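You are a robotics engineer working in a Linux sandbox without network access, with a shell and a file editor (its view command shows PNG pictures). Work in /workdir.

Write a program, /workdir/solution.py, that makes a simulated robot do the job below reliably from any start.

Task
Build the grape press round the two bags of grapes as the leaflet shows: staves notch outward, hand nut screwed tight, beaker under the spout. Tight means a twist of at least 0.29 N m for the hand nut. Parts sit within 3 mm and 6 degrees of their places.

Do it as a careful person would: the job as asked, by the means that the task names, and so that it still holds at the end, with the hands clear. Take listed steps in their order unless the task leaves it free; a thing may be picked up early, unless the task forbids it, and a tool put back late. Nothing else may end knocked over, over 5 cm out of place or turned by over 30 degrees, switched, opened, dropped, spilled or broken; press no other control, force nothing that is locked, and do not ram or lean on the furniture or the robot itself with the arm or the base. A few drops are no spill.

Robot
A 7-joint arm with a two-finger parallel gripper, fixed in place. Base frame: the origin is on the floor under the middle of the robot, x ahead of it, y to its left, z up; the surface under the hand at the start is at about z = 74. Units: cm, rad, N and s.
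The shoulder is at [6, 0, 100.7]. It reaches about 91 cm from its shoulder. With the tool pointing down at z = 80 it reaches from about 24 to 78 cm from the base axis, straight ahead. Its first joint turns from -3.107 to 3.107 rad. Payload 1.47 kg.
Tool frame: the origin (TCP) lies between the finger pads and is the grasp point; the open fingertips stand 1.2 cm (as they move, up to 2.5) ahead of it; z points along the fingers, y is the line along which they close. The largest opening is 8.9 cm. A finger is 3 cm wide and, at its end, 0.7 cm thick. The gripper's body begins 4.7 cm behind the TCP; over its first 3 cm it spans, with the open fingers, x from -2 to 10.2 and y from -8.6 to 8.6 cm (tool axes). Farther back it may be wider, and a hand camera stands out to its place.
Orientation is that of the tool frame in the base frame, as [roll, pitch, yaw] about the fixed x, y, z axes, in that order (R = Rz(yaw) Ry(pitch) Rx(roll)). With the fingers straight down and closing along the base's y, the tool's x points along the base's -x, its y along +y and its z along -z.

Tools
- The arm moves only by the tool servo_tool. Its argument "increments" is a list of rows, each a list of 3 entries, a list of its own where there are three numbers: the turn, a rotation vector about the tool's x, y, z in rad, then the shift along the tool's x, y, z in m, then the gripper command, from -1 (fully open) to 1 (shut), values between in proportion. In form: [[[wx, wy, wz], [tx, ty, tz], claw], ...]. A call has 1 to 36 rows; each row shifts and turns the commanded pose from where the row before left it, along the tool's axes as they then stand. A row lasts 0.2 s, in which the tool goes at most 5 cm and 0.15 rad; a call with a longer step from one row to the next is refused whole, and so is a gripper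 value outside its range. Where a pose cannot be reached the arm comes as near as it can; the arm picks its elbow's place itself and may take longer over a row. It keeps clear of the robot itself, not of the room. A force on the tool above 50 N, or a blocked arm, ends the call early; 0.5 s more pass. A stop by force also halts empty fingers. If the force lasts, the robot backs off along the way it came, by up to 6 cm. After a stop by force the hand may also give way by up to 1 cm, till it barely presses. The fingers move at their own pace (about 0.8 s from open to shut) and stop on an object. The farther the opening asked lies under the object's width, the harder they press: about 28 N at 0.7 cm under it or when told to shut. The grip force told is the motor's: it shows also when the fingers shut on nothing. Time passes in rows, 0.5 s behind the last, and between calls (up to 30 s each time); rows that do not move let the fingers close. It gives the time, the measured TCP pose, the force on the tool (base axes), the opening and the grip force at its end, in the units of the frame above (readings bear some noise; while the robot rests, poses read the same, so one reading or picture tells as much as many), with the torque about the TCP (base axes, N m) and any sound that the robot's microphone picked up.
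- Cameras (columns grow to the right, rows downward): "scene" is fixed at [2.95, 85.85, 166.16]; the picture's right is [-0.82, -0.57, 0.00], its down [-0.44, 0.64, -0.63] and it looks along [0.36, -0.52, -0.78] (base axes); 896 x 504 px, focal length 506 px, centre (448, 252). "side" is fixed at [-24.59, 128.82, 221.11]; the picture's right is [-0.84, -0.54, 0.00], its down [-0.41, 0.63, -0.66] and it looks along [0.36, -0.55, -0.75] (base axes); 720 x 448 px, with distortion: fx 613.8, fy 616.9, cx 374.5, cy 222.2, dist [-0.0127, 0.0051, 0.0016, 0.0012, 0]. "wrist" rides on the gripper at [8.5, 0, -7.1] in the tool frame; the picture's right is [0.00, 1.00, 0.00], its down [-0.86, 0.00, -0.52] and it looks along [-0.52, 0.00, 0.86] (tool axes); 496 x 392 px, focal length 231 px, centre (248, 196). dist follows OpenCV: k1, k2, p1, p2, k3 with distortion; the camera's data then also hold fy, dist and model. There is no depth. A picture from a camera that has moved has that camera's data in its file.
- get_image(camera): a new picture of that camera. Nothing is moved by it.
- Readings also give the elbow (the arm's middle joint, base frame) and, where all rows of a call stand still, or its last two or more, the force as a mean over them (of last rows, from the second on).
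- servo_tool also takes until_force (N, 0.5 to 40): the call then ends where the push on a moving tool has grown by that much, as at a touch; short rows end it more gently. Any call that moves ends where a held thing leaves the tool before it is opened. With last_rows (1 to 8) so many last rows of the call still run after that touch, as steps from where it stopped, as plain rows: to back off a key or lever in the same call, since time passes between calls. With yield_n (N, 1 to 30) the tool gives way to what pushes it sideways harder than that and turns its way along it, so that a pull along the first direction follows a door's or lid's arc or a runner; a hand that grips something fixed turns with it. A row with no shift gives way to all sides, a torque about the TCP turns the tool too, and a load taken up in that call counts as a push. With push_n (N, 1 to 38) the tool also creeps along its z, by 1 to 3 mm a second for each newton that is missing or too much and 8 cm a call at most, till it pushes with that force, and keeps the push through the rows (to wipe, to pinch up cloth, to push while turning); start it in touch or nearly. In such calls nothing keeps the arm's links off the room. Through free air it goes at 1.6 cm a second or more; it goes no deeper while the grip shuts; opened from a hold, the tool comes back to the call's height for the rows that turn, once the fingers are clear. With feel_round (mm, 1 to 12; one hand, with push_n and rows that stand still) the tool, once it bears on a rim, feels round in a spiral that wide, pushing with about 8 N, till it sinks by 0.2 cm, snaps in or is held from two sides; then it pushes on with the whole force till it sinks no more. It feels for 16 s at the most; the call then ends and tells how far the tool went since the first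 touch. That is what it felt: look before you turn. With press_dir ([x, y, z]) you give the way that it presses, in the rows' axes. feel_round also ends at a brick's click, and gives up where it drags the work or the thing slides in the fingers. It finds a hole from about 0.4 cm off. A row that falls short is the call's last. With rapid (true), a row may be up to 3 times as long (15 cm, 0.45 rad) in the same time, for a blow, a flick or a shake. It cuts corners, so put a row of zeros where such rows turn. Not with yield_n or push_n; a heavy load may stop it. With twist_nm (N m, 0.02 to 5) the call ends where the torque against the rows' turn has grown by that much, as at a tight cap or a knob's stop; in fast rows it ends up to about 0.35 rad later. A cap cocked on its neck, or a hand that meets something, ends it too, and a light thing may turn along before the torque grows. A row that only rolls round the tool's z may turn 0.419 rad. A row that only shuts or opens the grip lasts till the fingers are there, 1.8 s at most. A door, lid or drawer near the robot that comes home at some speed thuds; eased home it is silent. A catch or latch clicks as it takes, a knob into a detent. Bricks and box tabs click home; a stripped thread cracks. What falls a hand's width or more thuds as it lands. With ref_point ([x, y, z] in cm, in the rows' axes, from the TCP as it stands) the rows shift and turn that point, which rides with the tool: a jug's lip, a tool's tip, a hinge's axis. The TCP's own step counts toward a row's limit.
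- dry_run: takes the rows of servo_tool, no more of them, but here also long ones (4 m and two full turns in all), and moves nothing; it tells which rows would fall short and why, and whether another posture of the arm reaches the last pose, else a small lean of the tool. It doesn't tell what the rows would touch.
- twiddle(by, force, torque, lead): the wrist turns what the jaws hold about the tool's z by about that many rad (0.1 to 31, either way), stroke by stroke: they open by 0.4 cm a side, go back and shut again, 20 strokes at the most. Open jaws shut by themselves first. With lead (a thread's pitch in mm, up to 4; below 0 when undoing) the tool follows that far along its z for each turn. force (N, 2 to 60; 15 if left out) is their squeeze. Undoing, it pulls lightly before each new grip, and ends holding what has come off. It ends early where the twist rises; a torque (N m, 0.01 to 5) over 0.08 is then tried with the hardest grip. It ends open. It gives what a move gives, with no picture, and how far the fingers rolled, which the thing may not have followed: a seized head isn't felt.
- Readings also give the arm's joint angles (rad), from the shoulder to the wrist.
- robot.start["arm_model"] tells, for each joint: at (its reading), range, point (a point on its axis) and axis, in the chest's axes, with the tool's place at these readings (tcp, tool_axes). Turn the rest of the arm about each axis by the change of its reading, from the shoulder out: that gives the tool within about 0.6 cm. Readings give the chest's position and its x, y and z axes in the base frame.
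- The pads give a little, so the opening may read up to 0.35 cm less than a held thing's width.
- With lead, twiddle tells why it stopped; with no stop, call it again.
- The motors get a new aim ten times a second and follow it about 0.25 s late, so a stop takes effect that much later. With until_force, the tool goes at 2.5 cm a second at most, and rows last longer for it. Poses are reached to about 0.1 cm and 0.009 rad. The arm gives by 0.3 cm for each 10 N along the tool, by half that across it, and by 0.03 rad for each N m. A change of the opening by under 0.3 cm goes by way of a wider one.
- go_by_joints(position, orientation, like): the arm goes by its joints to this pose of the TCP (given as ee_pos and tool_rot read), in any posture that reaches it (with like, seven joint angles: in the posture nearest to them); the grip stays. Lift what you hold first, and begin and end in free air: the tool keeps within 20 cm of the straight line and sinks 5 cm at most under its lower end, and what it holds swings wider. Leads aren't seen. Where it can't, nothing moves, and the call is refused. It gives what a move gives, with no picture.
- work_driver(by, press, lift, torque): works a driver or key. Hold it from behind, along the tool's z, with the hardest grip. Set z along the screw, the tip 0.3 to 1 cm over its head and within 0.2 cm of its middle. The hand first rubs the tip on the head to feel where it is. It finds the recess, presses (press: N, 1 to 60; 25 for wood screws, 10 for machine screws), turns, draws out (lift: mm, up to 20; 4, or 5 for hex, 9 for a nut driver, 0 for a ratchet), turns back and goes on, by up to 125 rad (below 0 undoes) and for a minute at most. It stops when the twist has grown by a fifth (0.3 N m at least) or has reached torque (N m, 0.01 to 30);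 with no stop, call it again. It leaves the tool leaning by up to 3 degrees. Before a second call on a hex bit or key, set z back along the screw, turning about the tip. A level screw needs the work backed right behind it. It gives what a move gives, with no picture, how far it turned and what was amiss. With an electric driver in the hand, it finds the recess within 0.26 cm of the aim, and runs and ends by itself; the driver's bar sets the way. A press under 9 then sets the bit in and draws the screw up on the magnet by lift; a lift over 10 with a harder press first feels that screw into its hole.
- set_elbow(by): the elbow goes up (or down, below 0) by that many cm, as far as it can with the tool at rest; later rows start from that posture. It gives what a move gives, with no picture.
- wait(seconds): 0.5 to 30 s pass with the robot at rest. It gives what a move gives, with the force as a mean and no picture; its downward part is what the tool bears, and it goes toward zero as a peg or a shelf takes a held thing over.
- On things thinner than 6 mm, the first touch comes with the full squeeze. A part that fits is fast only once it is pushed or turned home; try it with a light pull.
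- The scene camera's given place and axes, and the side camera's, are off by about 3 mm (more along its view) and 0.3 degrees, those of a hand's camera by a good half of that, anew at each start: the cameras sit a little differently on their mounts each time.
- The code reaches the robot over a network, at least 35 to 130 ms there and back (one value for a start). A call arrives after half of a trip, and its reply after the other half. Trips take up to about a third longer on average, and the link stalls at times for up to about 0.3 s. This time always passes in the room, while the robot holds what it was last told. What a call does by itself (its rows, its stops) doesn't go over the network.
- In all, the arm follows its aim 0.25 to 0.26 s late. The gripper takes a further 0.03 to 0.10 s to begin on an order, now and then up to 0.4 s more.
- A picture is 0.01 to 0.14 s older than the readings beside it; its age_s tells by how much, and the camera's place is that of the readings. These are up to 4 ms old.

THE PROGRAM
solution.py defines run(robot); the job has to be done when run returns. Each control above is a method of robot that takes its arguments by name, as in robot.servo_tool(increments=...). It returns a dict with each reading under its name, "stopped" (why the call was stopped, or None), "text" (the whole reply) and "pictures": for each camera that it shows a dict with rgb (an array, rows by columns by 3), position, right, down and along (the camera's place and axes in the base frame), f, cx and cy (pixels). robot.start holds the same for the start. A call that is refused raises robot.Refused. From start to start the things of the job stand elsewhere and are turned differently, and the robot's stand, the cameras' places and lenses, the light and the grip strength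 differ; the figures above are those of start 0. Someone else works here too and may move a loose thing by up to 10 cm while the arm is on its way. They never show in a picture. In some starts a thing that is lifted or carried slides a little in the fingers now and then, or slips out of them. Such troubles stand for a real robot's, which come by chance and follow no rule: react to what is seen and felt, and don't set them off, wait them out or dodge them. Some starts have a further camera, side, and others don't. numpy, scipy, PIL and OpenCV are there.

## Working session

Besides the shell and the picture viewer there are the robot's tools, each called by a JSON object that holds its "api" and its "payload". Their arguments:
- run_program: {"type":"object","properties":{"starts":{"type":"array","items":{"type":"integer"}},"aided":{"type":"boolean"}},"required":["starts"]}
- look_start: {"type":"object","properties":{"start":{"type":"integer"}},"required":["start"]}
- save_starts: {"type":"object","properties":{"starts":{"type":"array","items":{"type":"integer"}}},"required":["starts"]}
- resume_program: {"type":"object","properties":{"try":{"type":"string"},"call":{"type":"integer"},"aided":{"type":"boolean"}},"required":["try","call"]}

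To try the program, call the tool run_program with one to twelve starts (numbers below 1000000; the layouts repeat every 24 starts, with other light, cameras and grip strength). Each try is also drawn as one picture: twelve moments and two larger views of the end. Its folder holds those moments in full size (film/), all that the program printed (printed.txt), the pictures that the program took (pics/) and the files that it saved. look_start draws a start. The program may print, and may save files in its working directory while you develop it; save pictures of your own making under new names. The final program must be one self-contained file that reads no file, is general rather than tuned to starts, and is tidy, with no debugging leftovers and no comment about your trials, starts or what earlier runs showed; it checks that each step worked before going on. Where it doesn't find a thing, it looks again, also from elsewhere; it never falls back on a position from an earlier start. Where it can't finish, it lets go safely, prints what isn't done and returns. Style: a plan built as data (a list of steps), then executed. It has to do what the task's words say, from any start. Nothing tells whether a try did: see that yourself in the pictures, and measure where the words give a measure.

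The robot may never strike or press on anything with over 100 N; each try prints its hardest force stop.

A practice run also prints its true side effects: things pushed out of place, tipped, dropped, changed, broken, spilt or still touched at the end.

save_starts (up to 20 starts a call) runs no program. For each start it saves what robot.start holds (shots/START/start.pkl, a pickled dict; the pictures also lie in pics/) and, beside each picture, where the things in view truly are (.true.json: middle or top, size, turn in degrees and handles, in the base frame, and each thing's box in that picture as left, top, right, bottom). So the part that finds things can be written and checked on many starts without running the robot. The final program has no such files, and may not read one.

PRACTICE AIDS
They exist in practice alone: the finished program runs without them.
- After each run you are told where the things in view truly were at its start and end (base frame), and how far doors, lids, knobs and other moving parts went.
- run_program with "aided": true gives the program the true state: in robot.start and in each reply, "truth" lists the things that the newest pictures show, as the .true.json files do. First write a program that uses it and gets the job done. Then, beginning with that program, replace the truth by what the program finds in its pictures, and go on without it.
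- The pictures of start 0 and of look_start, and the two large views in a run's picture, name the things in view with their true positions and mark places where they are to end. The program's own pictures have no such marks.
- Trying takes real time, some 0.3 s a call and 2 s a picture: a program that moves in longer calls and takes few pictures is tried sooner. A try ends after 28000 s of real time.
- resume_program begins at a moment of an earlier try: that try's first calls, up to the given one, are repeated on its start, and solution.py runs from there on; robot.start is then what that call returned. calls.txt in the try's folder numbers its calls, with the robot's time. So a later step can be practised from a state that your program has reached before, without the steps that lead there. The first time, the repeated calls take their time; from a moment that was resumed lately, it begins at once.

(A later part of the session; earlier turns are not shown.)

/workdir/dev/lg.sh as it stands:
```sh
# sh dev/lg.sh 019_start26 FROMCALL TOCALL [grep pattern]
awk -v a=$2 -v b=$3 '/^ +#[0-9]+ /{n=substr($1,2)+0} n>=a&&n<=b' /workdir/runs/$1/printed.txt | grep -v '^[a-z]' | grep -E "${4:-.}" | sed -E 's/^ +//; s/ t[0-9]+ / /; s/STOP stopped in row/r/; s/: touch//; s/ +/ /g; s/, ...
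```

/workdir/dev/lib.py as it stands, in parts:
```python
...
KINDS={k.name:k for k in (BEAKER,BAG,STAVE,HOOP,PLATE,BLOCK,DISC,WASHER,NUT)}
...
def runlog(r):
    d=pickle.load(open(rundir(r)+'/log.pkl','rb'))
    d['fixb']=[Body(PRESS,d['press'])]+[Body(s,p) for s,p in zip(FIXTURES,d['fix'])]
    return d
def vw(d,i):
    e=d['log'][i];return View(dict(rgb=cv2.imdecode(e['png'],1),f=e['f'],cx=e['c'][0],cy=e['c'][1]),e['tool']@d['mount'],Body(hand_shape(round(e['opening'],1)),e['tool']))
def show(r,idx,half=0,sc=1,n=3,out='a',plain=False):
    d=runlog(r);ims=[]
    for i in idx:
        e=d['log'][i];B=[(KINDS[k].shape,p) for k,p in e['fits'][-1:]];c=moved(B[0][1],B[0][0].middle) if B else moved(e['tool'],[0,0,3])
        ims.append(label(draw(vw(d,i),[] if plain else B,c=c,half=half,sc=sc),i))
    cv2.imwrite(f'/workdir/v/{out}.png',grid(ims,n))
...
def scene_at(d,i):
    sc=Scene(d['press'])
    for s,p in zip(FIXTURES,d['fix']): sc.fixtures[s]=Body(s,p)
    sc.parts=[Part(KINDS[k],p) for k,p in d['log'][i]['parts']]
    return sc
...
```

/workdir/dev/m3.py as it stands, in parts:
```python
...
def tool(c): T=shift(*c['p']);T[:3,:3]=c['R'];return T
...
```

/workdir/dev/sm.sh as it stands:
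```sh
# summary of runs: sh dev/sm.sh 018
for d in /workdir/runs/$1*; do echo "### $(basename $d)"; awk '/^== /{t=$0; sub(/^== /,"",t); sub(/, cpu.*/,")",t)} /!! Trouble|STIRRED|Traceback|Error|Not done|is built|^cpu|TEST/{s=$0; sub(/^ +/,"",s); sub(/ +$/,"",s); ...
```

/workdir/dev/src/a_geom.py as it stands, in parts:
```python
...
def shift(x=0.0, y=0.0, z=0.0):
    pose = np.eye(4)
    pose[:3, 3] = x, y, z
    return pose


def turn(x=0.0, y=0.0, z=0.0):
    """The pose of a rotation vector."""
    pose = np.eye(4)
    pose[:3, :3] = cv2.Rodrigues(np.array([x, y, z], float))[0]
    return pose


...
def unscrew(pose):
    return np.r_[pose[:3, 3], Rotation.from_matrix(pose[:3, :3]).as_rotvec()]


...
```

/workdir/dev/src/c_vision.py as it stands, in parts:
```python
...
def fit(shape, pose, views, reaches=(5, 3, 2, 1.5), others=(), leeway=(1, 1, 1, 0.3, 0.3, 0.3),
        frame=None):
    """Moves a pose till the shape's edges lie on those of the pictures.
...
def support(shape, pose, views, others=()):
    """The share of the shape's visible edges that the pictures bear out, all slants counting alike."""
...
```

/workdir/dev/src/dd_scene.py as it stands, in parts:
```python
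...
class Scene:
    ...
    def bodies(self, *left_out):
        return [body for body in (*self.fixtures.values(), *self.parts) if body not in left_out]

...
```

```bash
cd /workdir; sh dev/sm.sh 021
```

```text
### 021_start33
  beaker under the spout /1 (call 0): TEST drop bag [4.89 6.44 20.29] u564,-47v y-91.4
  beaker under the spout /1 (call 0): the part slipped out of the fingers
    found bag [7.20 16.15 1.90] u987,-158 y80.9 0.6
  beaker under the spout /2 (call 47): the beaker has moved
  beaker under the spout /3 (call 71): the beaker is not where it was
    found beaker [34.04 0.47 1.09] u-0,0 y141.8 0.86
  bag 1 /1 (call 116): the fingers missed the bag
  bag 1 /2 (call 127): TEST drop bag [21.95 19.13 10.47] u431,-901 y26.1
  bag 1 /2 (call 127): the part slipped out of the fingers
  bag 1 /3 (call 148): STIRRED block [24.30 13.03 0.98] u-12,214 y-83.4
  bag 1 /3 (call 148): the block is not where it was
    found block [23.42 10.68 2.00] u-1,489 y-93.1 0.82
    found bag [22.78 15.18 4.50] u-148,832v y-169.6 0.65
  bag 2 /1 (call 244): there is no free way
  bag 2 /2 (call 258): TEST drop bag [24.07 14.86 15.98] u-107,773v y-172.7
  bag 2 /2 (call 258): the part slipped out of the fingers
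  bag 2 /3 (call 265): STIRRED block [23.49 10.62 1.93] u-31,500 y-92.7
  bag 2 /3 (call 265): no bag is to be seen
  bag 2 /4 (call 305): STIRRED block [23.49 10.62 1.93] u-31,500 y-92.7
    found bag [-54.58 6.04 0.96] u-222,216 y130.9 0.45
  bag 2 /4 (call 305): the block is not where it was
    found block [24.03 3.59 1.09] u-0,0 y-83.9 0.81
  bag 2 /5 (call 333): the bag is not where it was
    found bag [24.40 8.88 3.00] u-72,997v y-175.9 0.67
  bag 2 /6 (call 353): stopped in row 9: the force on the tool changed by as much as was asked
  bag 2 /7 (call 386): stopped in row 10: the force on the tool changed by as much as was asked
  bag 2 /11 (call 476): Traceback (most recent call last):
  bag 2 /11 (call 476): if step.title=='stave 1': raise RuntimeError('TEST stop')
  bag 2 /11 (call 476): RuntimeError: TEST stop
  bag 2 /11 (call 476): cpu 324
### 021_start41
  beaker under the spout /1 (call 0): TEST drop bag [13.39 -7.53 11.28] u677,-61v y88.9
  beaker under the spout /1 (call 0): the part slipped out of the fingers
  beaker under the spout /2 (call 46): STIRRED block [23.73 -6.57 1.11] u0,0 y-179.8
  bag 1 /1 (call 120): TEST drop bag [21.94 10.92 16.41] u3,-5 y-168.4
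  bag 1 /1 (call 120): the part slipped out of the fingers
    found bag [22.86 4.30 3.03] u81,996v y-4.3 0.74
    found bag [21.47 -11.49 3.16] u-773,590v y56.2 0.67
  bag 1 /2 (call 139): stopped in row 3: the force on the tool changed by as much as was asked
  bag 1 /3 (call 175): the robot refused: it found no way there; nothing moved
  bag 1 /3 (call 175): stopped in row 3: the force on the tool changed by as much as was asked
  bag 1 /4 (call 221): the bag does not go in
  bag 2 /1 (call 345): TEST drop bag [28.61 0.03 10.88] u33,-810v y-154.4
  bag 2 /1 (call 345): the part slipped out of the fingers
    found bag [22.66 -0.56 6.47] u744,-668v y48.0 0.42
  bag 2 /2 (call 364): STIRRED block [29.61 3.23 1.29] u-85,10 y-105.5
  bag 2 /2 (call 364): STIRRED block [24.60 -5.93 1.11] u0,0 y173.0
  bag 2 /2 (call 364): the block is not where it was
    found block [22.32 -9.40 1.11] u0,0 y130.4 0.73
  bag 2 /3 (call 385): the fingers missed the bag
  bag 2 /4 (call 412): the bag is not where it was
  bag 2 /5 (call 418): STIRRED block [29.87 4.00 1.11] u0,0 y-108.2
    found bag [24.18 2.17 4.25] u652,-719 y44.9 0.44
  bag 2 /5 (call 418): the block is not where it was
    found block [31.26 6.07 1.11] u0,0 y72.8 0.7
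  bag 2 /6 (call 446): STIRRED bag [24.18 2.17 4.25] u652,-719 y44.9
     x2
  bag 2 /6 (call 446): the bag is not where it was
    found bag [24.57 2.35 2.91] u702,-712 y-135.2 0.79
  bag 2 /9 (call 529): Traceback (most recent call last):
  bag 2 /9 (call 529): if step.title=='stave 1': raise RuntimeError('TEST stop')
  bag 2 /9 (call 529): RuntimeError: TEST stop
  bag 2 /9 (call 529): cpu 267
### 021_start45
  bag 1 /1 (call 51): TEST drop bag [35.03 9.69 9.37] u22,16 y23.2
  bag 1 /1 (call 51): the part slipped out of the fingers
    found bag [34.48 11.73 3.32] u-882,418v y56.5 0.65
  bag 1 /2 (call 70): STIRRED block [37.96 9.35 1.11] u-0,-0 y127.8
  bag 2 /1 (call 143): TEST drop bag [27.73 1.33 22.76] u127,100 y-136.6
  bag 2 /1 (call 143): the part slipped out of the fingers
    found bag [33.34 -6.24 2.82] u-61,998 y3.8 0.76
  bag 2 /2 (call 163): STIRRED half plate [24.69 1.56 1.11] u-0,-0 y0.4
  bag 2 /3 (call 204): the bag has moved
  bag 2 /4 (call 213): the bag is not where it was
    found bag [31.59 -4.47 1.11] u-0,-0 y65.9 0.8
  bag 2 /6 (call 254): Traceback (most recent call last):
  bag 2 /6 (call 254): if step.title=='stave 1': raise RuntimeError('TEST stop')
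  bag 2 /6 (call 254): RuntimeError: TEST stop
  bag 2 /6 (call 254): cpu 95
### 021_start46
  bag 1 /1 (call 51): TEST drop bag [22.69 -10.13 20.66] u9,-5 y8.4
  bag 1 /1 (call 51): the part slipped out of the fingers
    found bag [24.44 -8.47 4.67] u-278,960 y-164.3 0.42
  bag 1 /2 (call 69): STIRRED half plate [26.87 -1.04 1.11] u-0,-0 y3.0
  bag 1 /3 (call 109): the fingers missed the bag
  bag 1 /5 (call 146): the bag has moved
  bag 1 /6 (call 155): the fingers missed the bag
  bag 1 /7 (call 167): the bag is not where it was
    found bag [28.62 -16.04 2.85] u-997,-69 y93.8 0.7
  bag 1 /8 (call 173): stopped in row 5: the force on the tool changed by as much as was asked
  bag 1 /9 (call 204): the robot refused: it found no way there; nothing moved
  bag 2 /1 (call 262): TEST drop bag [31.89 2.45 23.17] u162,263 y49.2
  bag 2 /1 (call 262): the part slipped out of the fingers
    found bag [26.26 7.91 2.87] u576,-818 y-145.0 0.77
  bag 2 /2 (call 282): STIRRED half plate [27.47 0.33 1.11] u-0,-0 y-3.8
  bag 2 /3 (call 319): STIRRED bag [26.07 -10.01 1.31] u-1,-5 y70.9
  bag 2 /4 (call 349): Traceback (most recent call last):
  bag 2 /4 (call 349): if step.title=='stave 1': raise RuntimeError('TEST stop')
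  bag 2 /4 (call 349): RuntimeError: TEST stop
  bag 2 /4 (call 349): cpu 131
```

```bash
cd /workdir; sh dev/lg.sh 021_start41 139 345 'grip|==|Trouble|STOP|held|put|examine|o[0-9.]+ *$' | grep -vE '^#[0-9]+ go_by' | cut -c1-200 | head -130
```

```text
#139 servo3 T[24.58 11.45 22.14] u-244,-46v y11.6 F[ 0.2 -0.1 -0.1] o4.1 
!! Trouble the part slipped out of the fingers
== bag 1 /2 (call 139)
examine bag: [22.86 4.39 2.93] u82,997 y-4.8 trust 0.86 lead 10 moved [0.14 0.05] each [0.9 0.8]
examine bag: [21.45 -11.45 3.05] u-775,593v y56.0 trust 0.70 lead 10 moved [0.11 0.01] each [0.73 0.65]
grip bag w 8.55 [20.33 -11.22 4.61] u-439,305v y-39.1 tip [ 0.32 -0.82 4.11] cost 2.40 way [[0.0, 0.0, 4.0]]
#160 servo3 T[22.93 -12.50 13.14] u-279,251v y43.3 F[0.4 0.7 0.3] o8.87 
#164 servo10 u6 T[20.32 -11.23 4.67] u-438,303v y-39.1 F[-1. 0.1 0.1] o8.87 
#165 servo3 T[20.34 -11.22 4.72] u-443,302v y-39.2 F[-0.5 0. -0.2] o8.57 
#166 servo9 u14 L[16.91 -8.13 5.60] u776,-592 y-124.0 F[-0.5 -1. -0.8] o8.57 
held: change [-0.016, 0.007, -0.022, 0.004, 0.0, -0.004] 0.7371237635640442 [16.94 -8.06 10.36] u777,-592 y-123.9
put bag [-0.00 2.67 7.20] u0,0 y-0.0
held: change [0.03, 0.006, -0.046, 0.005, 0.027, -0.003] 0.6684777223849939 [0.07 4.29 13.25] u-6,-28 y0.1
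#174 servo5 u6 L[-0.06 2.63 11.11] u-1,-0 y0.0 F[ 0.9 0.8 -1.2] o8.57 
#175 servo3 u6 L[-0.04 2.65 10.53] u-1,-0 y0.2 F[-2.4 0.3 0. ] o8.57 r 3 
!! Trouble stopped in row 3: the force on the tool changed by as much as was asked
== bag 1 /3 (call 175)
#176 servo2 u14 L[-0.13 2.63 11.17] u-2,0 y0.1 F[-0.2 0.6 -1.8] o8.57 
#177 servo5 u14 L[-0.04 4.27 13.23] u-4,-27 y0.1 F[-0.6 -0.1 -1.9] o8.57 
held: change [0.006, 0.001, -0.007, 0.001, 0.0, -0.001] 0.6734412344067398 [-0.04 4.27 13.24] u-4,-27 y0.2
put bag [38.00 -8.00 1.11] u0,0 y113.8
!! Trouble the robot refused: it found no way there; nothing moved
#180 servo4 L[6.70 5.46 16.27] u-162,89 y0.5 F[-0.8 0.1 -1.7] o8.57 
#181 servo3 L[12.76 5.51 15.70] u-274,226 y2.9 F[-0.6 -0.8 -1.6] o8.57 
#182 servo3 L[18.67 4.64 15.12] u-352,376 y8.2 F[ 0. -0.5 -0.7] o8.57 
#183 servo3 L[23.43 2.92 14.90] u-398,513 y14.4 F[ 0.3 -1.3 -1.9] o8.57 
#184 servo3 L[27.68 0.61 14.18] u-424,619 y21.5 F[-0.5 0. -1.7] o8.57 
#185 servo2 L[30.92 -1.63 13.62] u-439,693 y27.9 F[-0.7 0. -1.6] o8.57 
#186 servo2 L[33.27 -3.93 13.25] u-447,729 y34.0 F[-0.6 -1.2 -1.9] o8.57 
#187 servo2 L[34.96 -6.08 13.02] u-458,727 y40.8 F[ 0.2 0.4 -1.6] o8.57 
#188 servo2 L[36.13 -7.51 12.70] u-452,701 y50.3 F[ 0.3 -0.7 -1.8] o8.57 
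#189 servo3 L[36.66 -8.68 12.73] u-427,641 y63.5 F[ 1.4 -0.4 -1.2] o8.57 
#190 servo3 L[37.01 -9.31 12.87] u-369,550 y79.2 F[ 0.3 0.5 -1.3] o8.57 
#191 servo3 L[37.18 -9.33 13.61] u-272,415 y94.3 F[-0.2 1.2 -1.2] o8.57 
#192 servo3 L[37.50 -8.85 14.64] u-144,228 y105.7 F[-0.1 0.3 -1.4] o8.57 
#193 servo3 L[37.86 -7.94 16.50] u1,1 y114.0 F[-0.4 0.4 -0.3] o8.57 
held: change [0.004, -0.011, 0.04, -0.006, -0.015, 0.005] 0.7471775597347295 [38.05 -7.96 6.05] u-14,-2 y113.3
#196 servo4 u6 L[37.93 -8.03 4.07] u3,3 y113.8 F[ 0.6 0.5 -1.8] o8.57 
held: change [-0.004, 0.0, 0.006, -0.001, -0.001, 0.0] 0.7146993524867123 [37.94 -8.02 4.06] u1,3 y113.8
#198 servo1 u10 L[37.91 -7.99 3.96] u1,3 y113.9 F[ 0.4 -0.2 -1.8] o8.57 
#199 servo25 u8 L[37.90 -8.06 1.15] u7,4 y113.9 F[-1.3 0.8 0.8] o8.57 r 23 
#200 servo3 T[39.57 -7.24 6.30] u-695,-82v y-173.6 F[-0.2 0.7 1.7] o8.9 
#201 servo9 u14 T[39.61 -7.23 10.27] u-695,-80v y-173.6 F[ 0.1 0.3 -0.5] o8.9 
#202 servo3 u14 T[39.68 -7.22 11.36] u-695,-80v y-173.6 F[-0.6 0.2 0.3] o8.9 
examine bag: [38.01 -8.08 1.11] u0,0 y114.2 trust 0.76 lead 10 moved [0.12 0.01] each [0.76 0.74]
grip bag w 3.8 [36.85 -5.49 6.75] u106,-236v y114.2 tip [2.21 0. 3.29] cost 1.97 way [[0.0, 0.0, 4.0]]
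#207 servo3 T[40.22 -12.02 14.69] u-161,343v y20.2 F[ 0.5 -1.2 -0.1] o5.42 
#210 servo9 u6 T[36.84 -5.58 6.82] u107,-236v y114.1 F[ 1.4 -0.4 -0.3] o5.42 
#211 servo3 T[36.85 -5.59 6.83] u106,-237v y113.7 F[0.4 0.3 0.9] o3.74 
#212 servo9 u14 L[37.83 -8.05 5.04] u-1,-2 y113.6 F[-0.2 0.2 0.1] o3.74 
held: change [0.011, -0.002, 0.033, -0.002, 0.01, -0.002] 0.6259425951510723 [37.87 -7.87 8.42] u2,-12 y113.8
put bag [-0.00 2.67 7.20] u0,0 y-0.0
held: change [0.015, -0.009, 0.046, 0.006, -0.007, -0.012] 0.5755491937834868 [-0.09 4.19 13.17] u9,-9 y0.5
#220 servo5 u6 L[-0.05 2.63 11.31] u-3,-4 y-0.1 F[ 1.3 -0.6 0.1] o3.74 
#221 servo3 u6 L[-0.05 2.71 10.89] u-3,-2 y0.1 F[-0.7 -1.2 -0.2] o3.74 r 3 
!! Trouble stopped in row 3: the force on the tool changed by as much as was asked
== bag 1 /4 (call 221)
#222 servo1 u14 L[-0.05 2.74 11.05] u-3,-2 y0.1 F[-0.7 -0.3 -3. ] o3.74 
#223 servo5 u14 L[0.12 4.14 13.08] u7,-9 y0.5 F[ 0.3 -0.4 -2.3] o3.74 
held: change [0.003, -0.003, 0.007, 0.001, -0.007, -0.007] 0.6139098863304221 [0.09 4.14 13.08] u14,-12 y0.8
put bag [38.00 -8.00 1.11] u0,0 y119.9
held: change [-0.003, -0.008, -0.001, 0.003, -0.001, -0.003] 0.6790406025586473 [38.00 -7.99 6.10] u4,0 y119.9
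#229 servo5 u6 L[38.01 -8.04 4.19] u4,0 y119.9 F[-0.5 -0.4 -1.9] o3.74 
held: change [-0.005, -0.008, -0.008, 0.002, 0.003, 0.0] 0.691174855951701 [37.99 -8.05 4.19] u7,-1 y119.9
#231 servo1 u10 L[38.00 -7.90 4.05] u-1,-3 y119.9 F[ 0.6 -0.7 -1.2] o3.74 
#232 servo25 u8 L[38.00 -7.97 1.04] u3,7 y119.6 F[ 0.6 -0.1 -0.3] o3.74 r 25 
#233 servo3 T[36.69 -5.57 6.83] u133,-215v y118.4 F[-0.3 -0.5 -0.8] o4.12 
#234 servo8 u14 T[36.57 -5.54 10.71] u133,-215v y118.4 F[-0.1 0.2 0. ] o4.12 
#235 servo2 u14 T[36.62 -5.60 11.88] u133,-215v y118.4 F[-0.6 0.9 0.9] o4.12 
examine bag: [37.98 -8.00 1.11] u0,0 y119.4 trust 0.78 lead 10 moved [0.08 0.01] each [0.77 0.76]
grip bag w 3.8 [39.37 -10.48 6.75] u-127,225v y119.4 tip [-2.21 0. 3.29] cost 2.00 way [[0.0, 0.0, 4.0]]
#240 servo3 T[40.34 -11.91 14.56] u-158,343v y19.8 F[-0.5 0.1 -0.4] o5.41 
#243 servo10 u6 T[39.39 -10.48 6.76] u-127,222v y119.9 F[ 0.1 -0.9 -0.4] o5.41 
#244 servo3 T[39.41 -10.49 6.79] u-127,224v y119.9 F[ 0.5 -1.3 0.9] o3.61 
#245 servo8 u14 L[37.89 -7.99 4.92] u-1,1 y119.9 F[-0.4 0.5 -1.1] o3.61 
held: change [-0.045, -0.006, 0.197, 0.002, 0.077, -0.01] 0.5957344793736276 [37.76 -7.71 8.44] u37,-66 y120.5
put bag [-0.00 2.67 7.20] u0,0 y-0.0
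held: change [0.016, -0.006, -0.091, 0.0, 0.01, 0.001] 0.5678895351311695 [-0.03 4.13 13.22] u-9,-0 y-0.2
#253 servo6 u6 L[0.00 2.58 11.32] u3,1 y-0.2 F[ 0.8 0.5 -2. ] o3.61 
#254 servo3 u6 L[-0.18 2.61 9.72] u1,2 y-0.2 F[ 0.2 -0.1 -1.5] o3.61 
held: change [0.008, -0.004, -0.054, -0.003, -0.001, -0.001] 0.5682243297739953 [-0.18 2.61 9.77] u1,4 y-0.1
#256 servo1 u10 L[-0.18 2.59 9.62] u3,4 y-0.1 F[-0.5 1.2 -1. ] o3.61 
#257 servo22 u8 L[-0.08 2.54 8.68] u0,4 y-0.0 F[ 0.4 -1.3 0.3] o3.61 r 11 
#258 servo2 u15 L[-0.13 2.62 9.48] u3,4 y-0.1 F[ 0.1 -0.7 -1.7] o3.61 
held: change [0.006, -0.004, -0.044, -0.002, 0.001, -0.001] 0.573785747068529 [-0.13 2.61 9.52] u3,7 y-0.1
#260 servo1 u10 L[-0.01 2.62 9.49] u-4,-3 y-0.1 F[ 0.1 1.3 -1.8] o3.61 
#261 servo22 u8 L[0.07 2.71 8.77] u-6,-1 y-0.1 F[-1.8 -2. 0.3] o3.61 r 10 
#262 servo2 u15 L[-0.02 2.85 9.57] u-2,-5 y-0.1 F[ 0.8 -0.1 -0.7] o3.61 
held: change [0.004, -0.008, -0.014, 0.001, -0.004, -0.006] 0.6489928366904804 [-0.04 2.87 9.57] u1,-5 y0.3
#264 servo1 u10 L[-0.13 2.78 9.51] u-0,-3 y0.3 F[ 1.1 0.1 -0.6] o3.61 
#265 servo22 u8 L[-0.07 2.62 8.84] u-4,-2 y0.2 F[-1.8 -1.8 -1.5] o3.61 r 9 
#266 servo2 u15 L[-0.34 2.70 9.80] u-1,-5 y0.2 F[-0.4 -1.2 -1.1] o3.61 
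held: change [0.006, 0.004, -0.006, -0.0, 0.001, 0.006] 0.6041891075234032 [-0.33 2.68 9.81] u-2,-6 y-0.2
#268 servo1 u10 L[-0.08 2.71 9.81] u-4,-4 y-0.2 F[ 0. -0.6 -1.4] o3.61 
#269 servo22 u8 L[-0.00 2.62 8.75] u-4,-4 y-0.2 F[-0.4 1.1 -1.9] o3.61 r 11 
#270 servo2 u15 L[-0.20 2.64 9.65] u-4,-4 y-0.2 F[-0.1 0.2 -1. ] o3.61 
held: change [0.004, 0.003, 0.0, 0.0, -0.001, 0.002] 0.5969167015653564 [-0.20 2.63 9.65] u-3,-4 y-0.3
#272 servo1 u10 L[-0.26 2.54 9.54] u-3,-4 y-0.2 F[ 0. 0.3 -1.5] o3.61 
#273 servo22 u8 L[-0.11 2.55 8.81] u-4,-0 y-0.3 F[-2.6 -1.9 -0.5] o3.61 r 10 
#274 servo2 u15 L[-0.27 2.60 9.70] u-3,-4 y-0.3 F[ 0.2 0.2 -1.5] o3.61 
held: change [0.001, -0.001, 0.003, -0.001, 0.001, -0.001] 0.5873075822080275 [-0.27 2.60 9.70] u-3,-2 y-0.3
#276 servo1 u10 L[-0.16 2.70 9.72] u-3,-2 y-0.3 F[ 1. -0.5 -2.3] o3.61 
#277 servo22 u8 L[-0.08 2.69 8.99] u-6,2 y-0.3 F[-0.4 -0.8 -0.8] o3.61 r 8 
#278 servo2 u15 L[-0.11 2.78 9.55] u-4,2 y-0.3 F[-0.1 -0.2 -1.6] o3.61 
held: change [0.004, -0.006, -0.004, -0.001, -0.002, -0.004] 0.596745267637087 [-0.12 2.79 9.55] u-2,4 y-0.1
#280 servo1 u10 L[-0.31 2.66 9.65] u-2,2 y-0.1 F[ 0.4 -0.6 -0.6] o3.61 
#281 servo22 u8 L[-0.31 2.63 9.12] u-4,7 y0.0 F[-2.5 -0.9 0.9] o3.61 r 8 
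#282 servo1 u15 L[-0.36 2.75 9.59] u-1,-1 y0.0 F[ 0.2 0.6 -1. ] o3.61 
held: change [0.003, -0.002, -0.002, -0.001, -0.003, -0.0] 0.5852025595342589 [-0.37 2.75 9.58] u1,0 y0.0
#284 servo1 u10 L[-0.03 2.75 9.63] u1,0 y0.0 F[-0.3 -0.5 -1.3] o3.61 
#285 servo22 u8 L[-0.01 2.59 8.73] u-5,7 y-0.1 F[-3. -1.9 2.1] o3.61 r 9 
#286 servo2 u15 L[-0.15 2.78 9.54] u2,0 y0.0 F[ 1.2 0.7 -1.9] o3.61 
held: change [0.004, -0.003, -0.002, -0.001, 0.0, -0.001] 0.6015609488146763 [-0.15 2.78 9.54] u2,2 y0.1
#288 servo1 u10 L[-0.31 2.62 9.59] u2,2 y0.1 F[ 0.7 0.1 -1.5] o3.61 
#289 servo22 u8 L[-0.17 2.53 8.92] u-2,4 y0.0 F[-0.1 -2. -0.7] o3.61 r 9 
#290 servo2 u15 L[-0.39 2.56 9.58] u1,2 y0.1 F[-0.3 -0.1 -1.1] o3.61 
held: change [0.0, 0.005, 0.004, -0.002, 0.004, 0.007] 0.6050928145513444 [-0.37 2.53 9.58] u-3,2 y-0.3
#292 servo1 u10 L[-0.15 2.80 9.63] u-1,2 y0.2 F[ 0. -0.2 -2. ] o3.61 
#293 servo22 u8 L[-0.09 2.75 9.01] u-4,7 y0.1 F[-2. -1.5 -0.8] o3.61 r 9 
#294 servo2 u15 L[-0.30 2.83 9.69] u-2,2 y0.3 F[-0.2 0.3 -1.8] o3.61 
held: change [0.003, -0.004, -0.001, 0.0, -0.002, -0.004] 0.6252054050016334 [-0.30 2.84 9.69] u-0,3 y0.5
#296 servo1 u10 L[-0.71 2.64 9.66] u1,5 y-0.1 F[ 1.4 0.5 -1.3] o3.61 
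#297 servo22 u8 L[-0.68 2.68 9.24] u1,3 y-0.1 F[-0.8 0.1 0.1] o3.61 r 7 
#298 servo1 u15 L[-0.68 2.65 9.61] u1,3 y-0.1 F[ 0. -1. -1.3] o3.61 
held: change [0.006, 0.004, -0.008, -0.0, -0.001, 0.004] 0.5783268568909098 [-0.68 2.63 9.62] u2,2 y-0.3
#300 servo2 u10 L[-0.03 2.66 9.64] u2,2 y-0.3 F[-0.3 -0.1 -1.1] o3.61 
#301 servo22 u8 L[0.03 2.62 8.74] u0,4 y-0.0 F[-1.9 -0.7 -1.2] o3.61 r 10 
#302 servo2 u15 L[-0.04 2.63 9.69] u2,2 y0.1 F[ 0.4 0.5 -0.6] o3.61 
!! Trouble the bag does not go in
== bag 1 /5 (call 302)
```

```bash
cd /workdir; for s in 33 45 46; do echo "## $s"; grep -E 'grip bag|Trouble|put bag' runs/021_start$s/printed.txt | cut -c1-150; done; grep -n -i -E 'thud|fell|drop' runs/021_start33/calls.txt | head -5
```

```text
## 33
    grip bag w 8.55 [15.39 5.28 4.61] u144,-379v y-164.8 tip [ 0.42 -0.53  2.61] cost 1.58 way [[0.0, 0.0, 4.0]]
    put bag [12.00 16.00 -0.01] u-0,0 y35.2
  !! Trouble the part slipped out of the fingers
  !! Trouble the beaker has moved
  !! Trouble the beaker is not where it was
    grip bag w 5.8 [9.79 15.29 2.96] u150,134v y83.8 tip [ 0.13 -1.01  2.9 ] cost 0.30 way [[0.0, 0.0, 4.0]]
  !! Trouble the fingers missed the bag
    grip bag w 5.8 [9.41 16.07 3.77] u209,-2v y-99.3 tip [ 0.41 -0.1   2.9 ] cost 0.48 way [[0.0, 0.0, 4.0]]
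    put bag [52.90 8.06 1.90] u-1000,-19v y-88.9
  !! Trouble the part slipped out of the fingers
  !! Trouble the block is not where it was
    grip bag w 3.8 [34.34 14.12 5.56] u1,255v y91.1 tip [2.21 0.   3.29] cost 1.97 way [[0.0, 0.0, 4.0]]
    put bag [-0.00 2.67 7.20] u0,-0 y0.0
    grip bag w 8.6 [22.44 16.59 3.87] u-35,268v y101.1 tip [ 0.   -0.63  2.62] cost 3.55 way [[0.0, 0.0, 4.0]]
    put bag [-0.00 -2.67 7.20] u0,-0 y180.0
  !! Trouble there is no free way
    put bag [32.00 8.00 1.09] u-0,0 y-11.5
  !! Trouble the part slipped out of the fingers
  !! Trouble no bag is to be seen
  !! Trouble the block is not where it was
  !! Trouble the bag is not where it was
    grip bag w 5.8 [24.43 11.77 3.63] u-121,-4v y2.5 tip [-0.  -1.4  2.9] cost 0.21 way [[0.0, 0.0, 4.0]]
  !! Trouble stopped in row 9: the force on the tool changed by as much as was asked
    grip bag w 5.8 [24.46 11.81 3.66] u-117,-3v y-176.4 tip [-0.  -1.4  2.9] cost 0.21 way [[0.0, 0.0, 4.0]]
  !! Trouble stopped in row 10: the force on the tool changed by as much as was asked
    grip bag w 5.8 [26.59 11.92 4.02] u-88,-7v y3.6 tip [ 2.06 -0.7   2.9 ] cost 0.82 way [[0.0, 0.0, 4.0]]
    put bag [33.02 5.29 3.00] u-352,936v y-159.4
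    grip bag w 8.6 [31.95 7.62 3.32] u230,-440v y107.5 tip [ 0.   -0.94  1.9 ] cost 2.41 way [[0.0, 0.0, 4.0]]
    put bag [32.00 8.00 1.09] u-0,0 y67.6
    grip bag w 3.8 [32.65 10.52 6.74] u-81,-246v y71.8 tip [2.21 0.   3.29] cost 1.97 way [[0.0, 0.0, 4.0]]
    put bag [-0.00 -2.67 7.20] u0,-0 y180.0
## 45
    grip bag w 8.55 [32.00 16.66 3.14] u5,500v y89.5 tip [ 0.25 -1.05  1.86] cost 1.30 way [[0.0, 0.0, 4.0]]
    put bag [38.00 -6.00 1.11] u-0,-0 y27.3
  !! Trouble the part slipped out of the fingers
    grip bag w 5.8 [30.98 12.24 4.40] u292,115v y67.3 tip [0.36 0.48 2.9 ] cost 0.26 way [[0.0, 0.0, 4.0]]
    put bag [39.22 -8.63 3.01] u-421,907v y24.9
    grip bag w 8.55 [38.05 -7.41 4.57] u-326,418v y-70.0 tip [ 0.42 -0.53  3.49] cost 1.72 way [[0.0, 0.0, 4.0]]
    put bag [0.00 2.67 7.20] u-0,-0 y0.0
    grip bag w 3.8 [48.50 -7.67 5.66] u77,247v y72.7 tip [2.21 0.   3.29] cost 1.97 way [[0.0, 0.0, 4.0]]
    put bag [0.00 -2.67 7.20] u-0,-0 y180.0
  !! Trouble the part slipped out of the fingers
    grip bag w 8.55 [33.50 -2.72 4.34] u143,-274v y91.5 tip [ 0.52 -0.18  3.17] cost 1.49 way [[0.0, 0.0, 4.0]]
    put bag [38.00 -6.00 1.11] u-0,-0 y58.4
    grip bag w 3.8 [39.50 -3.64 6.76] u-135,-221v y58.5 tip [2.21 0.   3.29] cost 1.97 way [[0.0, 0.0, 4.0]]
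  !! Trouble the bag has moved
  !! Trouble the bag is not where it was
    grip bag w 3.8 [32.76 -1.86 6.76] u-108,-235v y65.4 tip [2.21 0.   3.29] cost 1.97 way [[0.0, 0.0, 4.0]]
    put bag [0.00 -2.67 7.20] u-0,-0 y180.0
## 46
    grip bag w 3.8 [25.48 -10.29 6.76] u-256,-37v y8.3 tip [2.21 0.   3.29] cost 1.97 way [[0.0, 0.0, 4.0]]
    put bag [-0.00 2.67 7.20] u-0,-0 y-0.0
  !! Trouble the part slipped out of the fingers
    grip bag w 5.8 [23.58 -5.73 5.38] u19,20v y16.2 tip [-0.32 -1.27  2.9 ] cost 0.24 way [[0.0, 0.0, 4.0]]
    put bag [28.71 -8.97 3.02] u-935,-354v y-69.3
    grip bag w 8.6 [27.65 -10.30 5.36] u-839,-226v y-140.0 tip [ 0.   -0.4   3.02] cost 2.97 way [[0.0, 0.0, 4.0]]
  !! Trouble the fingers missed the bag
    grip bag w 5.8 [26.05 -11.51 5.38] u-8,42v y113.4 tip [-0.32 -1.27  2.9 ] cost 0.24 way [[0.0, 0.0, 4.0]]
    put bag [23.20 -10.74 3.02] u967,256 y104.8
    grip bag w 8.6 [24.37 -11.06 5.63] u821,139v y12.4 tip [ 0.   -0.4   3.02] cost 2.97 way [[0.0, 0.0, 4.0]]
  !! Trouble the bag has moved
    grip bag w 8.6 [27.05 -9.95 6.72] u-821,-264v y172.8 tip [ 0.   -0.4   3.02] cost 2.97 way [[0.0, 0.0, 4.0]]
  !! Trouble the fingers missed the bag
  !! Trouble the bag is not where it was
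    grip bag w 8.55 [27.19 -16.47 4.69] u-667,-127v y-3.5 tip [ 0.32 -0.82  3.51] cost 1.84 way [[0.0, 0.0, 4.0]]
    put bag [-0.00 2.67 7.20] u-0,-0 y-0.0
  !! Trouble stopped in row 5: the force on the tool changed by as much as was asked
    put bag [24.00 -10.00 1.11] u-0,-0 y143.4
  !! Trouble the robot refused: it found no way there; nothing moved
    grip bag w 3.8 [21.91 -8.22 6.76] u212,-149v y144.8 tip [2.21 0.   3.29] cost 1.97 way [[0.0, 0.0, 4.0]]
    put bag [-0.00 2.67 7.20] u-0,-0 y-0.0
    grip bag w 3.8 [49.20 -3.12 6.07] u105,-191v y-29.8 tip [-2.21  0.    3.29] cost 2.00 way [[0.0, 0.0, 4.0]]
    put bag [-0.00 -2.67 7.20] u-0,-0 y180.0
  !! Trouble the part slipped out of the fingers
    grip bag w 8.55 [28.12 5.91 4.55] u393,-372v y119.8 tip [ 0.42 -0.53  2.29] cost 1.27 way [[0.0, 0.0, 4.0]]
    put bag [26.00 -10.00 1.11] u-0,-0 y70.8
    grip bag w 3.8 [26.58 -7.41 6.61] u-15,-254v y77.3 tip [2.21 0.   3.29] cost 1.97 way [[0.0, 0.0, 4.0]]
    put bag [-0.00 -2.67 7.20] u-0,-0 y180.0
```

```bash
cd /workdir; sh dev/lg.sh 021_start41 216 260 | grep -oE 'p[0-9]+ |#[0-9]+' | tr '\n' ' '; echo; sh dev/lg.sh 021_start41 302 345 'grip|==|Trouble|STOP|held|put|examine|o[0-9.]+ *$' | grep -vE '^#[0-9]+ go_by' | tail -22; ls runs/021_start41/film
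```

```text
#216 #217 #218 p71  #220 #221 #222 #223 p72  #225 #226 #227 p73  #229 p74  #231 #232 #233 #234 #235 #236 p75  #238 p76  #240 #241 p77  #243 #244 #245 #246 #247 p78  #249 #250 #251 p79  #253 #254 p80  #256 #257 #258 p81  #260 
#315 servo9 u14 T[39.20 -10.65 11.03] u-81,171v y113.5 F[ 0. -0.1 0.2] o4.08 
#316 servo3 u14 T[39.23 -10.67 12.03] u-81,171v y113.5 F[-0.2 -0.3 0.1] o4.08 
examine bag: [37.87 -8.13 1.11] u0,0 y112.3 trust 0.76 lead 10 moved [0.24 0.03] each [0.74 0.75]
grip bag w 3.8 [38.95 -10.75 6.75] u-98,239v y-67.7 tip [-2.21 0. 3.29] cost 2.00 way [[0.0, 0.0, 4.0]]
#321 servo3 T[40.20 -11.95 14.85] u-162,348v y20.1 F[0.1 0.4 0.1] o5.36 
#324 servo10 u6 T[38.89 -10.80 6.68] u-97,240v y-67.7 F[-0.1 0.5 0.8] o5.36 
#325 servo3 T[38.91 -10.79 6.72] u-93,242v y-68.1 F[-0.1 0.7 0.5] o3.64 
#326 servo9 u14 L[37.84 -8.07 5.25] u-3,-1 y111.7 F[ 0.6 -0.3 -1.2] o3.64 
held: change [0.007, 0.001, 0.029, -0.001, 0.015, -0.0] 0.4595876146348517 [37.84 -8.14 8.41] u-8,13 y111.7
put bag [-0.00 2.67 7.20] u0,0 y-0.0
held: change [0.014, -0.001, 0.029, -0.001, -0.015, -0.0] 0.5087534521074687 [0.05 4.25 13.29] u-12,-3 y-0.1
#334 servo5 u6 L[0.01 2.69 11.13] u-5,2 y-0.1 F[ 0.5 0.3 -1.5] o3.64 
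#335 servo3 u6 L[0.07 2.66 9.67] u-5,2 y-0.1 F[-0.1 0.3 -1.9] o3.64 
held: change [-0.005, 0.004, -0.017, -0.001, -0.004, 0.0] 0.5460641298422959 [0.09 2.67 9.70] u-10,1 y-0.1
#337 servo1 u10 L[0.12 2.69 9.52] u1,2 y-0.2 F[ 0.2 0.1 -0.7] o3.64 
#338 servo22 u8 L[-0.01 2.66 7.17] u-7,1 y-0.3 F[-0.2 0.3 0.4] o3.64 r 22 
#339 servo3 T[-2.93 2.68 12.82] u252,-4v y-179.7 F[-0.1 0.1 0. ] o4.06 
#340 servo9 u14 T[-2.92 2.56 16.76] u252,-4v y-179.7 F[-0.7 -0.3 -0.3] o4.06 
#341 servo5 u14 T[-3.05 4.20 18.85] u252,-4v y-179.7 F[-0.4 -0.5 -0.4] o4.06 
== bag 1 /6 (call 341)
examine bag: [-0.03 2.63 7.35] u4,32 y-0.9 trust 0.70 lead 10 moved [0.19 0.03] each [0.71 0.66]
== bag 2 /1 (call 345)
00_0s.png
01_22s.png
02_77s.png
03_117s.png
04_170s.png
05_236s.png
06_294s.png
07_364s.png
08_454s.png
09_627s.png
10_784s.png
11_966s.png
```

View /workdir/runs/021_start41/film.png

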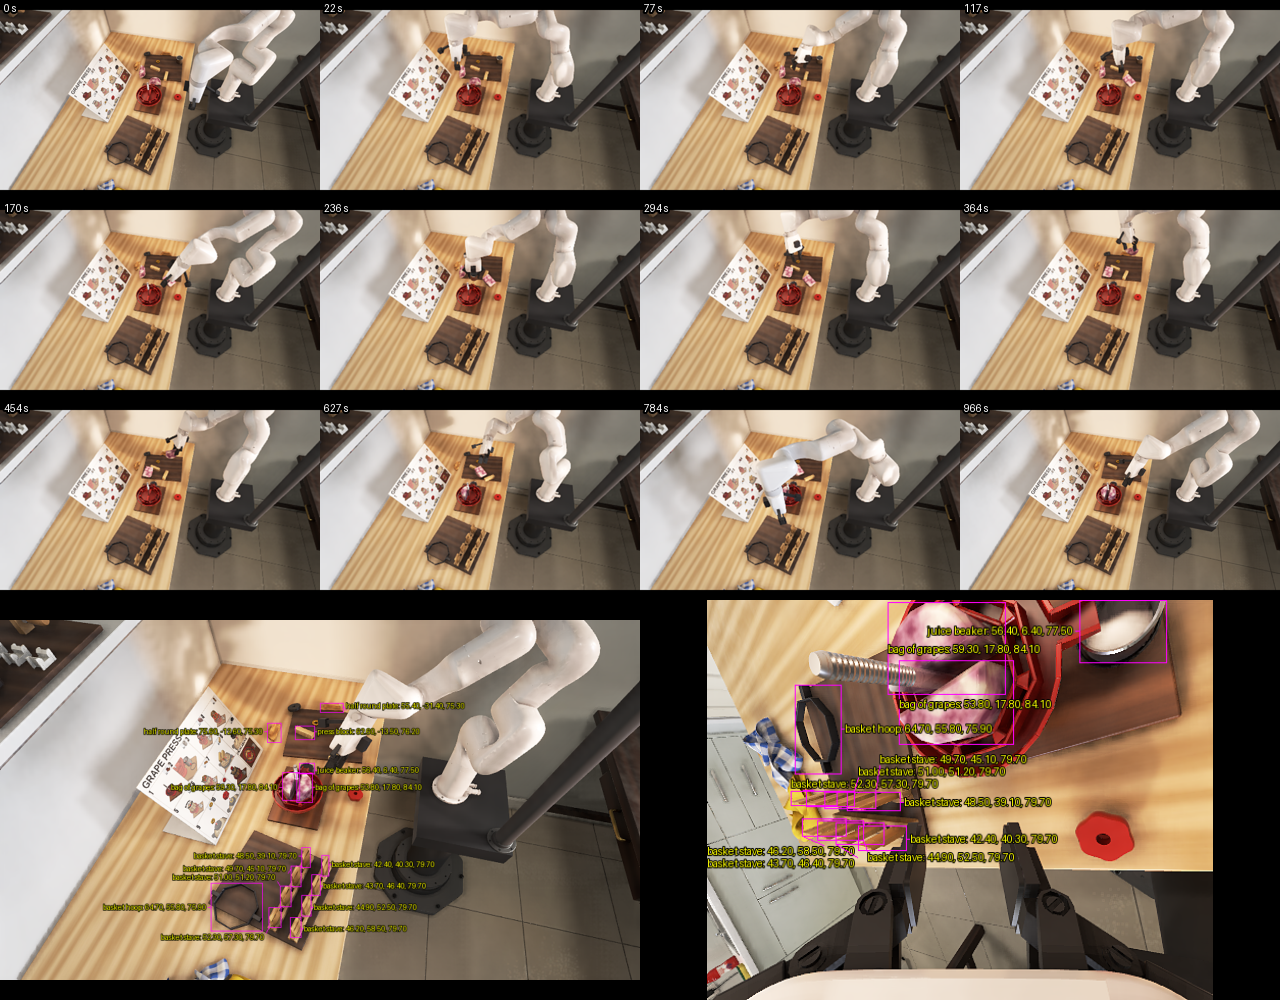

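```bash
cd /workdir/dev; export OMP_NUM_THREADS=1 OPENBLAS_NUM_THREADS=1; python -c "
from lib import *
show('021_start41',[71,72,78,79,80,81],half=110,sc=2.2,n=3)
"; grep -n -A1 -E '^ *(175|221|257)\b' ../runs/021_start41/calls.txt | cut -c1-400
```

```text
175:175 345.4 s servo_tool
176-176 346.4 s servo_tool
--
221:221 412.5 s servo_tool
222-222 413.4 s servo_tool
--
257:257 470.6 s servo_tool
258-258 471.6 s servo_tool
```

View /workdir/v/a.png

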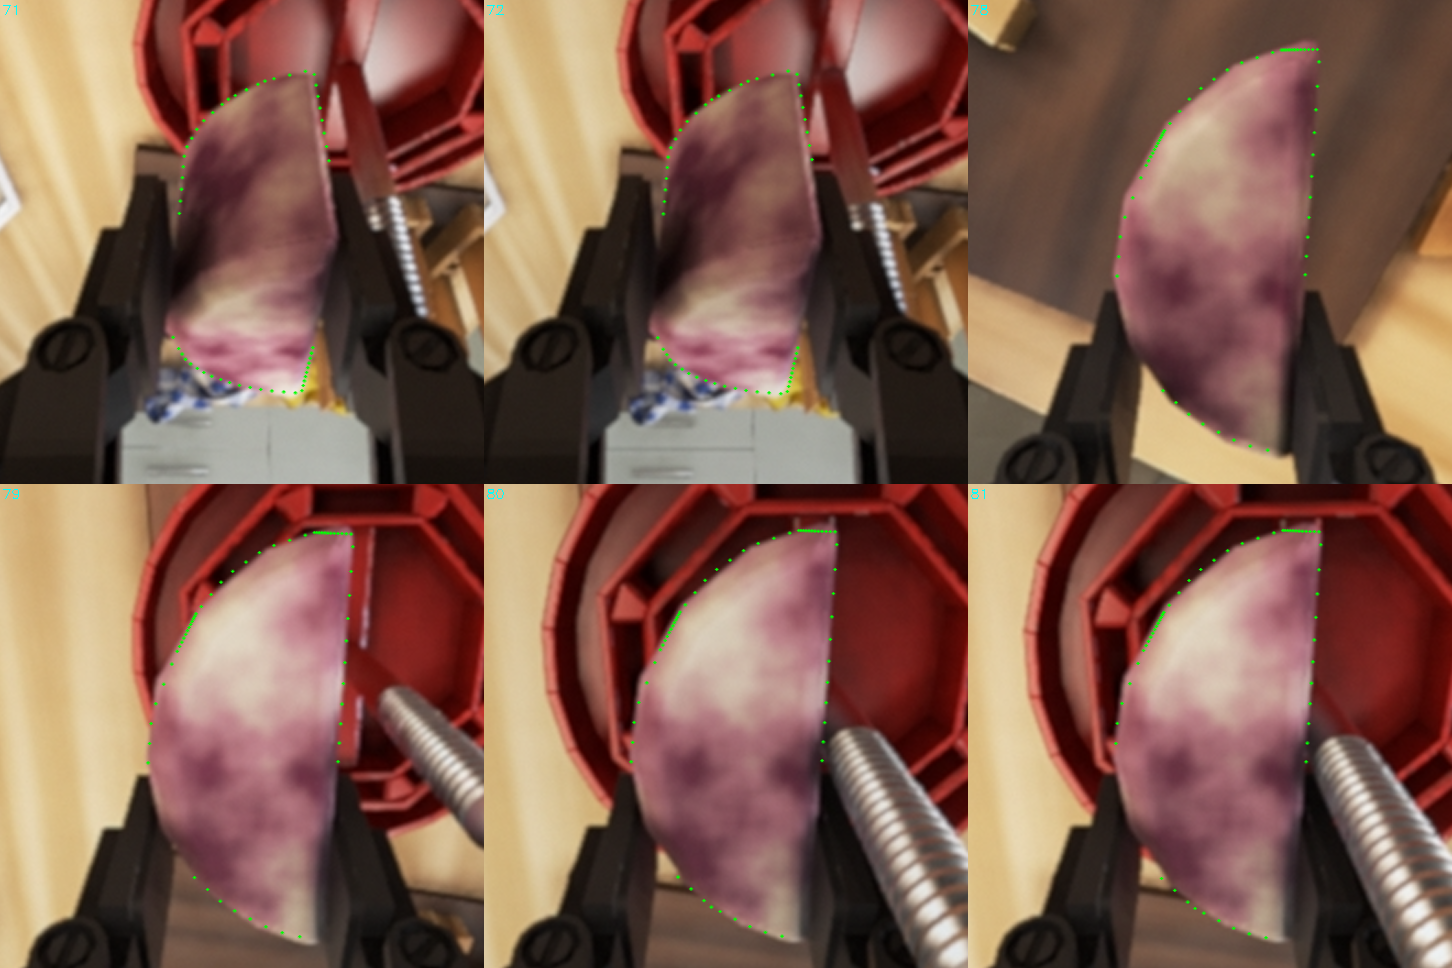

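```bash
cd /workdir/dev; export OMP_NUM_THREADS=1 OPENBLAS_NUM_THREADS=1; cat > t21.py <<'E'
from lib import *
np.set_printoptions(precision=2,suppress=True,linewidth=200)
import collections
R=collections.defaultdict(list)
for r in sorted(glob.glob('/workdir/runs/02[01]_*')+glob.glob('/workdir/runs/019_*')):
    r=r.split('/')[-1]
    try: d=runlog(r)
    except Exception: continue
    L=d['log']
    for i in range(1,len(L)):
        if L[i]['load'] and not L[i-1]['load']:
            k,P=L[i]['load'][0];K=KINDS[k];v=vw(d,i);sc=scene_at(d,i);tool=L[i]['tool'];others=sc.bodies()
            pads = tool @ shift(z=1.5) @ turn(y=np.arctan2(-tool[2, 0], -tool[2, 2]))
            out=[]
            for lx in (0.02,0.1):
                Q=fit(K.shape,tool@P,[v],(5,3,2,1.5),others,(lx,.02,.1,.01,.03,.01),pads)
                s=unscrew(inv(pads)@Q@inv(tool@P)@pads)
                out+= [s[0],s[2],s[4],support(K.shape,Q,[v],others)]
            R[k].append(out)
            if k=='bag' and L[i]['opening']<4: print(r,i,L[i]['opening'],np.array(out))
for k,v in R.items():
    v=np.array(v);print(k,len(v),'med',np.median(v,axis=0),'p80',np.percentile(np.abs(v),80,axis=0))
E
python t21.py
```

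```text
019_start26 22 3.66 [ 0.   -0.05 -0.02  0.61  0.05 -0.09 -0.01  0.71]
019_start26 30 3.66 [ 0.    0.03 -0.01  0.57  0.    0.03 -0.01  0.58]
019_start26 40 3.72 [0.   0.05 0.01 0.6  0.04 0.03 0.01 0.59]
019_start31 33 3.63 [ 0.    0.02  0.01  0.62 -0.    0.02  0.01  0.62]
019_start31 39 3.65 [ 0.    0.04 -0.    0.64  0.04  0.03 -0.    0.66]
019_start31 47 3.69 [ 0.    0.07 -0.    0.64  0.05  0.06 -0.    0.64]
019_start35 22 3.69 [0.   0.07 0.01 0.53 0.01 0.07 0.01 0.52]
019_start35 30 3.61 [ 0.    0.04 -0.    0.52  0.11 -0.07 -0.    0.75]
019_start35 166 3.64 [0.   0.03 0.02 0.54 0.   0.03 0.02 0.54]
019_start37 22 3.68 [ 0.    0.07 -0.    0.64  0.01  0.06 -0.    0.64]
020_start27 22 3.72 [0.   0.07 0.01 0.73 0.01 0.06 0.01 0.72]
020_start27 32 3.67 [ 0.01 -0.08  0.01  0.69  0.02 -0.09  0.01  0.69]
020_start27 40 3.68 [ 0.   -0.07 -0.01  0.71  0.02 -0.08 -0.01  0.72]
020_start27 50 3.67 [-0.   -0.05  0.    0.69 -0.01 -0.05 -0.    0.69]
020_start41 56 3.7 [ 0.    0.   -0.01  0.46  0.03 -0.01 -0.01  0.46]
020_start45 30 3.89 [-0.    0.03 -0.01  0.58  0.08 -0.01 -0.01  0.69]
020_start45 40 3.95 [ 0.    0.01 -0.01  0.67 -0.    0.01 -0.01  0.67]
020_start45 46 3.8 [ 0.   -0.01 -0.01  0.78  0.01 -0.01 -0.01  0.78]
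020_start45 52 3.84 [ 0.01 -0.04  0.    0.74  0.04 -0.02 -0.    0.76]
020_start45 58 3.84 [-0.   -0.01 -0.    0.75 -0.02 -0.01 -0.01  0.74]
020_start45 64 3.86 [ 0.01  0.03 -0.01  0.73  0.04  0.01 -0.01  0.76]
020_start45 70 3.85 [ 0.   -0.03  0.    0.76  0.01 -0.02  0.    0.78]
020_start45 76 3.87 [ 0.01 -0.03 -0.    0.77  0.05 -0.01 -0.01  0.76]
020_start45 82 3.86 [ 0.01 -0.03 -0.    0.77  0.03 -0.01 -0.    0.78]
020_start45 88 3.84 [ 0.01 -0.   -0.01  0.78  0.01 -0.   -0.01  0.79]
020_start45 94 3.83 [ 0.01  0.   -0.    0.8   0.03  0.02 -0.01  0.81]
020_start45 100 3.83 [ 0.01 -0.02 -0.    0.77  0.04 -0.01 -0.    0.78]
020_start45 106 3.85 [ 0.01 -0.04  0.    0.76  0.02 -0.03  0.    0.77]
020_start45 112 3.84 [ 0.01 -0.02 -0.    0.76  0.04 -0.   -0.    0.79]
020_start45 119 3.85 [ 0.01 -0.05 -0.    0.77  0.03 -0.03 -0.    0.75]
021_start33 86 3.67 [ 0.   -0.06 -0.01  0.56  0.02 -0.01 -0.01  0.53]
021_start33 173 3.68 [-0.    0.07  0.    0.62 -0.01  0.07  0.    0.63]
021_start41 50 3.69 [ 0.   -0.   -0.01  0.46  0.02 -0.01 -0.01  0.46]
021_start41 70 3.74 [0.   0.03 0.01 0.63 0.02 0.03 0.01 0.63]
021_start41 78 3.61 [ 0.    0.06 -0.    0.35  0.13 -0.03 -0.    0.72]
021_start41 98 3.64 [-0.    0.03  0.02  0.46  0.01  0.02  0.01  0.46]
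021_start41 169 3.65 [ 0.01  0.04 -0.    0.59  0.13  0.01 -0.01  0.63]
021_start45 48 3.7 [-0.   -0.06 -0.01  0.82 -0.01 -0.06 -0.01  0.82]
021_start45 77 3.68 [ 0.    0.08 -0.01  0.66  0.01  0.07 -0.    0.66]
021_start46 22 3.68 [0.   0.03 0.01 0.6  0.01 0.02 0.01 0.6 ]
021_start46 71 3.66 [-0.    0.06  0.02  0.7  -0.03  0.07  0.02  0.69]
021_start46 79 3.67 [-0.    0.03 -0.01  0.79 -0.01  0.04 -0.01  0.79]
021_start46 97 3.64 [-0.    0.04  0.02  0.63 -0.02  0.05  0.02  0.64]
beaker 19 med [-0.   -0.   -0.    0.81 -0.04  0.01 -0.01  0.82] p80 [0.01 0.03 0.01 0.85 0.07 0.04 0.01 0.87]
bag 85 med [ 0.    0.01 -0.    0.65  0.01  0.02 -0.    0.69] p80 [0.01 0.07 0.01 0.77 0.05 0.07 0.01 0.79]
stave 23 med [-0.   -0.01 -0.01  0.64 -0.03 -0.   -0.01  0.67] p80 [0.   0.04 0.01 0.73 0.04 0.03 0.01 0.74]
hoop 3 med [-0.   -0.02 -0.01  0.85 -0.01 -0.01 -0.01  0.88] p80 [0.01 0.07 0.02 0.88 0.04 0.05 0.02 0.89]
half plate 4 med [-0.01 -0.    0.01  0.72 -0.09  0.09  0.01  0.73] p80 [0.02 0.1  0.03 0.81 0.09 0.12 0.02 0.81]
block 3 med [-0.   -0.01 -0.02  0.75 -0.02  0.02 -0.01  0.77] p80 [0.01 0.06 0.04 0.77 0.05 0.06 0.04 0.79]
disc 1 med [-0.01 -0.04  0.03  0.75 -0.06  0.02  0.02  0.74] p80 [0.01 0.04 0.03 0.75 0.06 0.02 0.02 0.74]
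washer 2 med [-0.   -0.01  0.01  0.74 -0.02  0.01  0.01  0.74] p80 [0.   0.03 0.01 0.74 0.02 0.02 0.01 0.75]
hand nut 1 med [ 0.    0.07  0.    0.78 -0.05  0.1   0.    0.81] p80 [0.   0.07 0.   0.78 0.05 0.1  0.   0.81]
```

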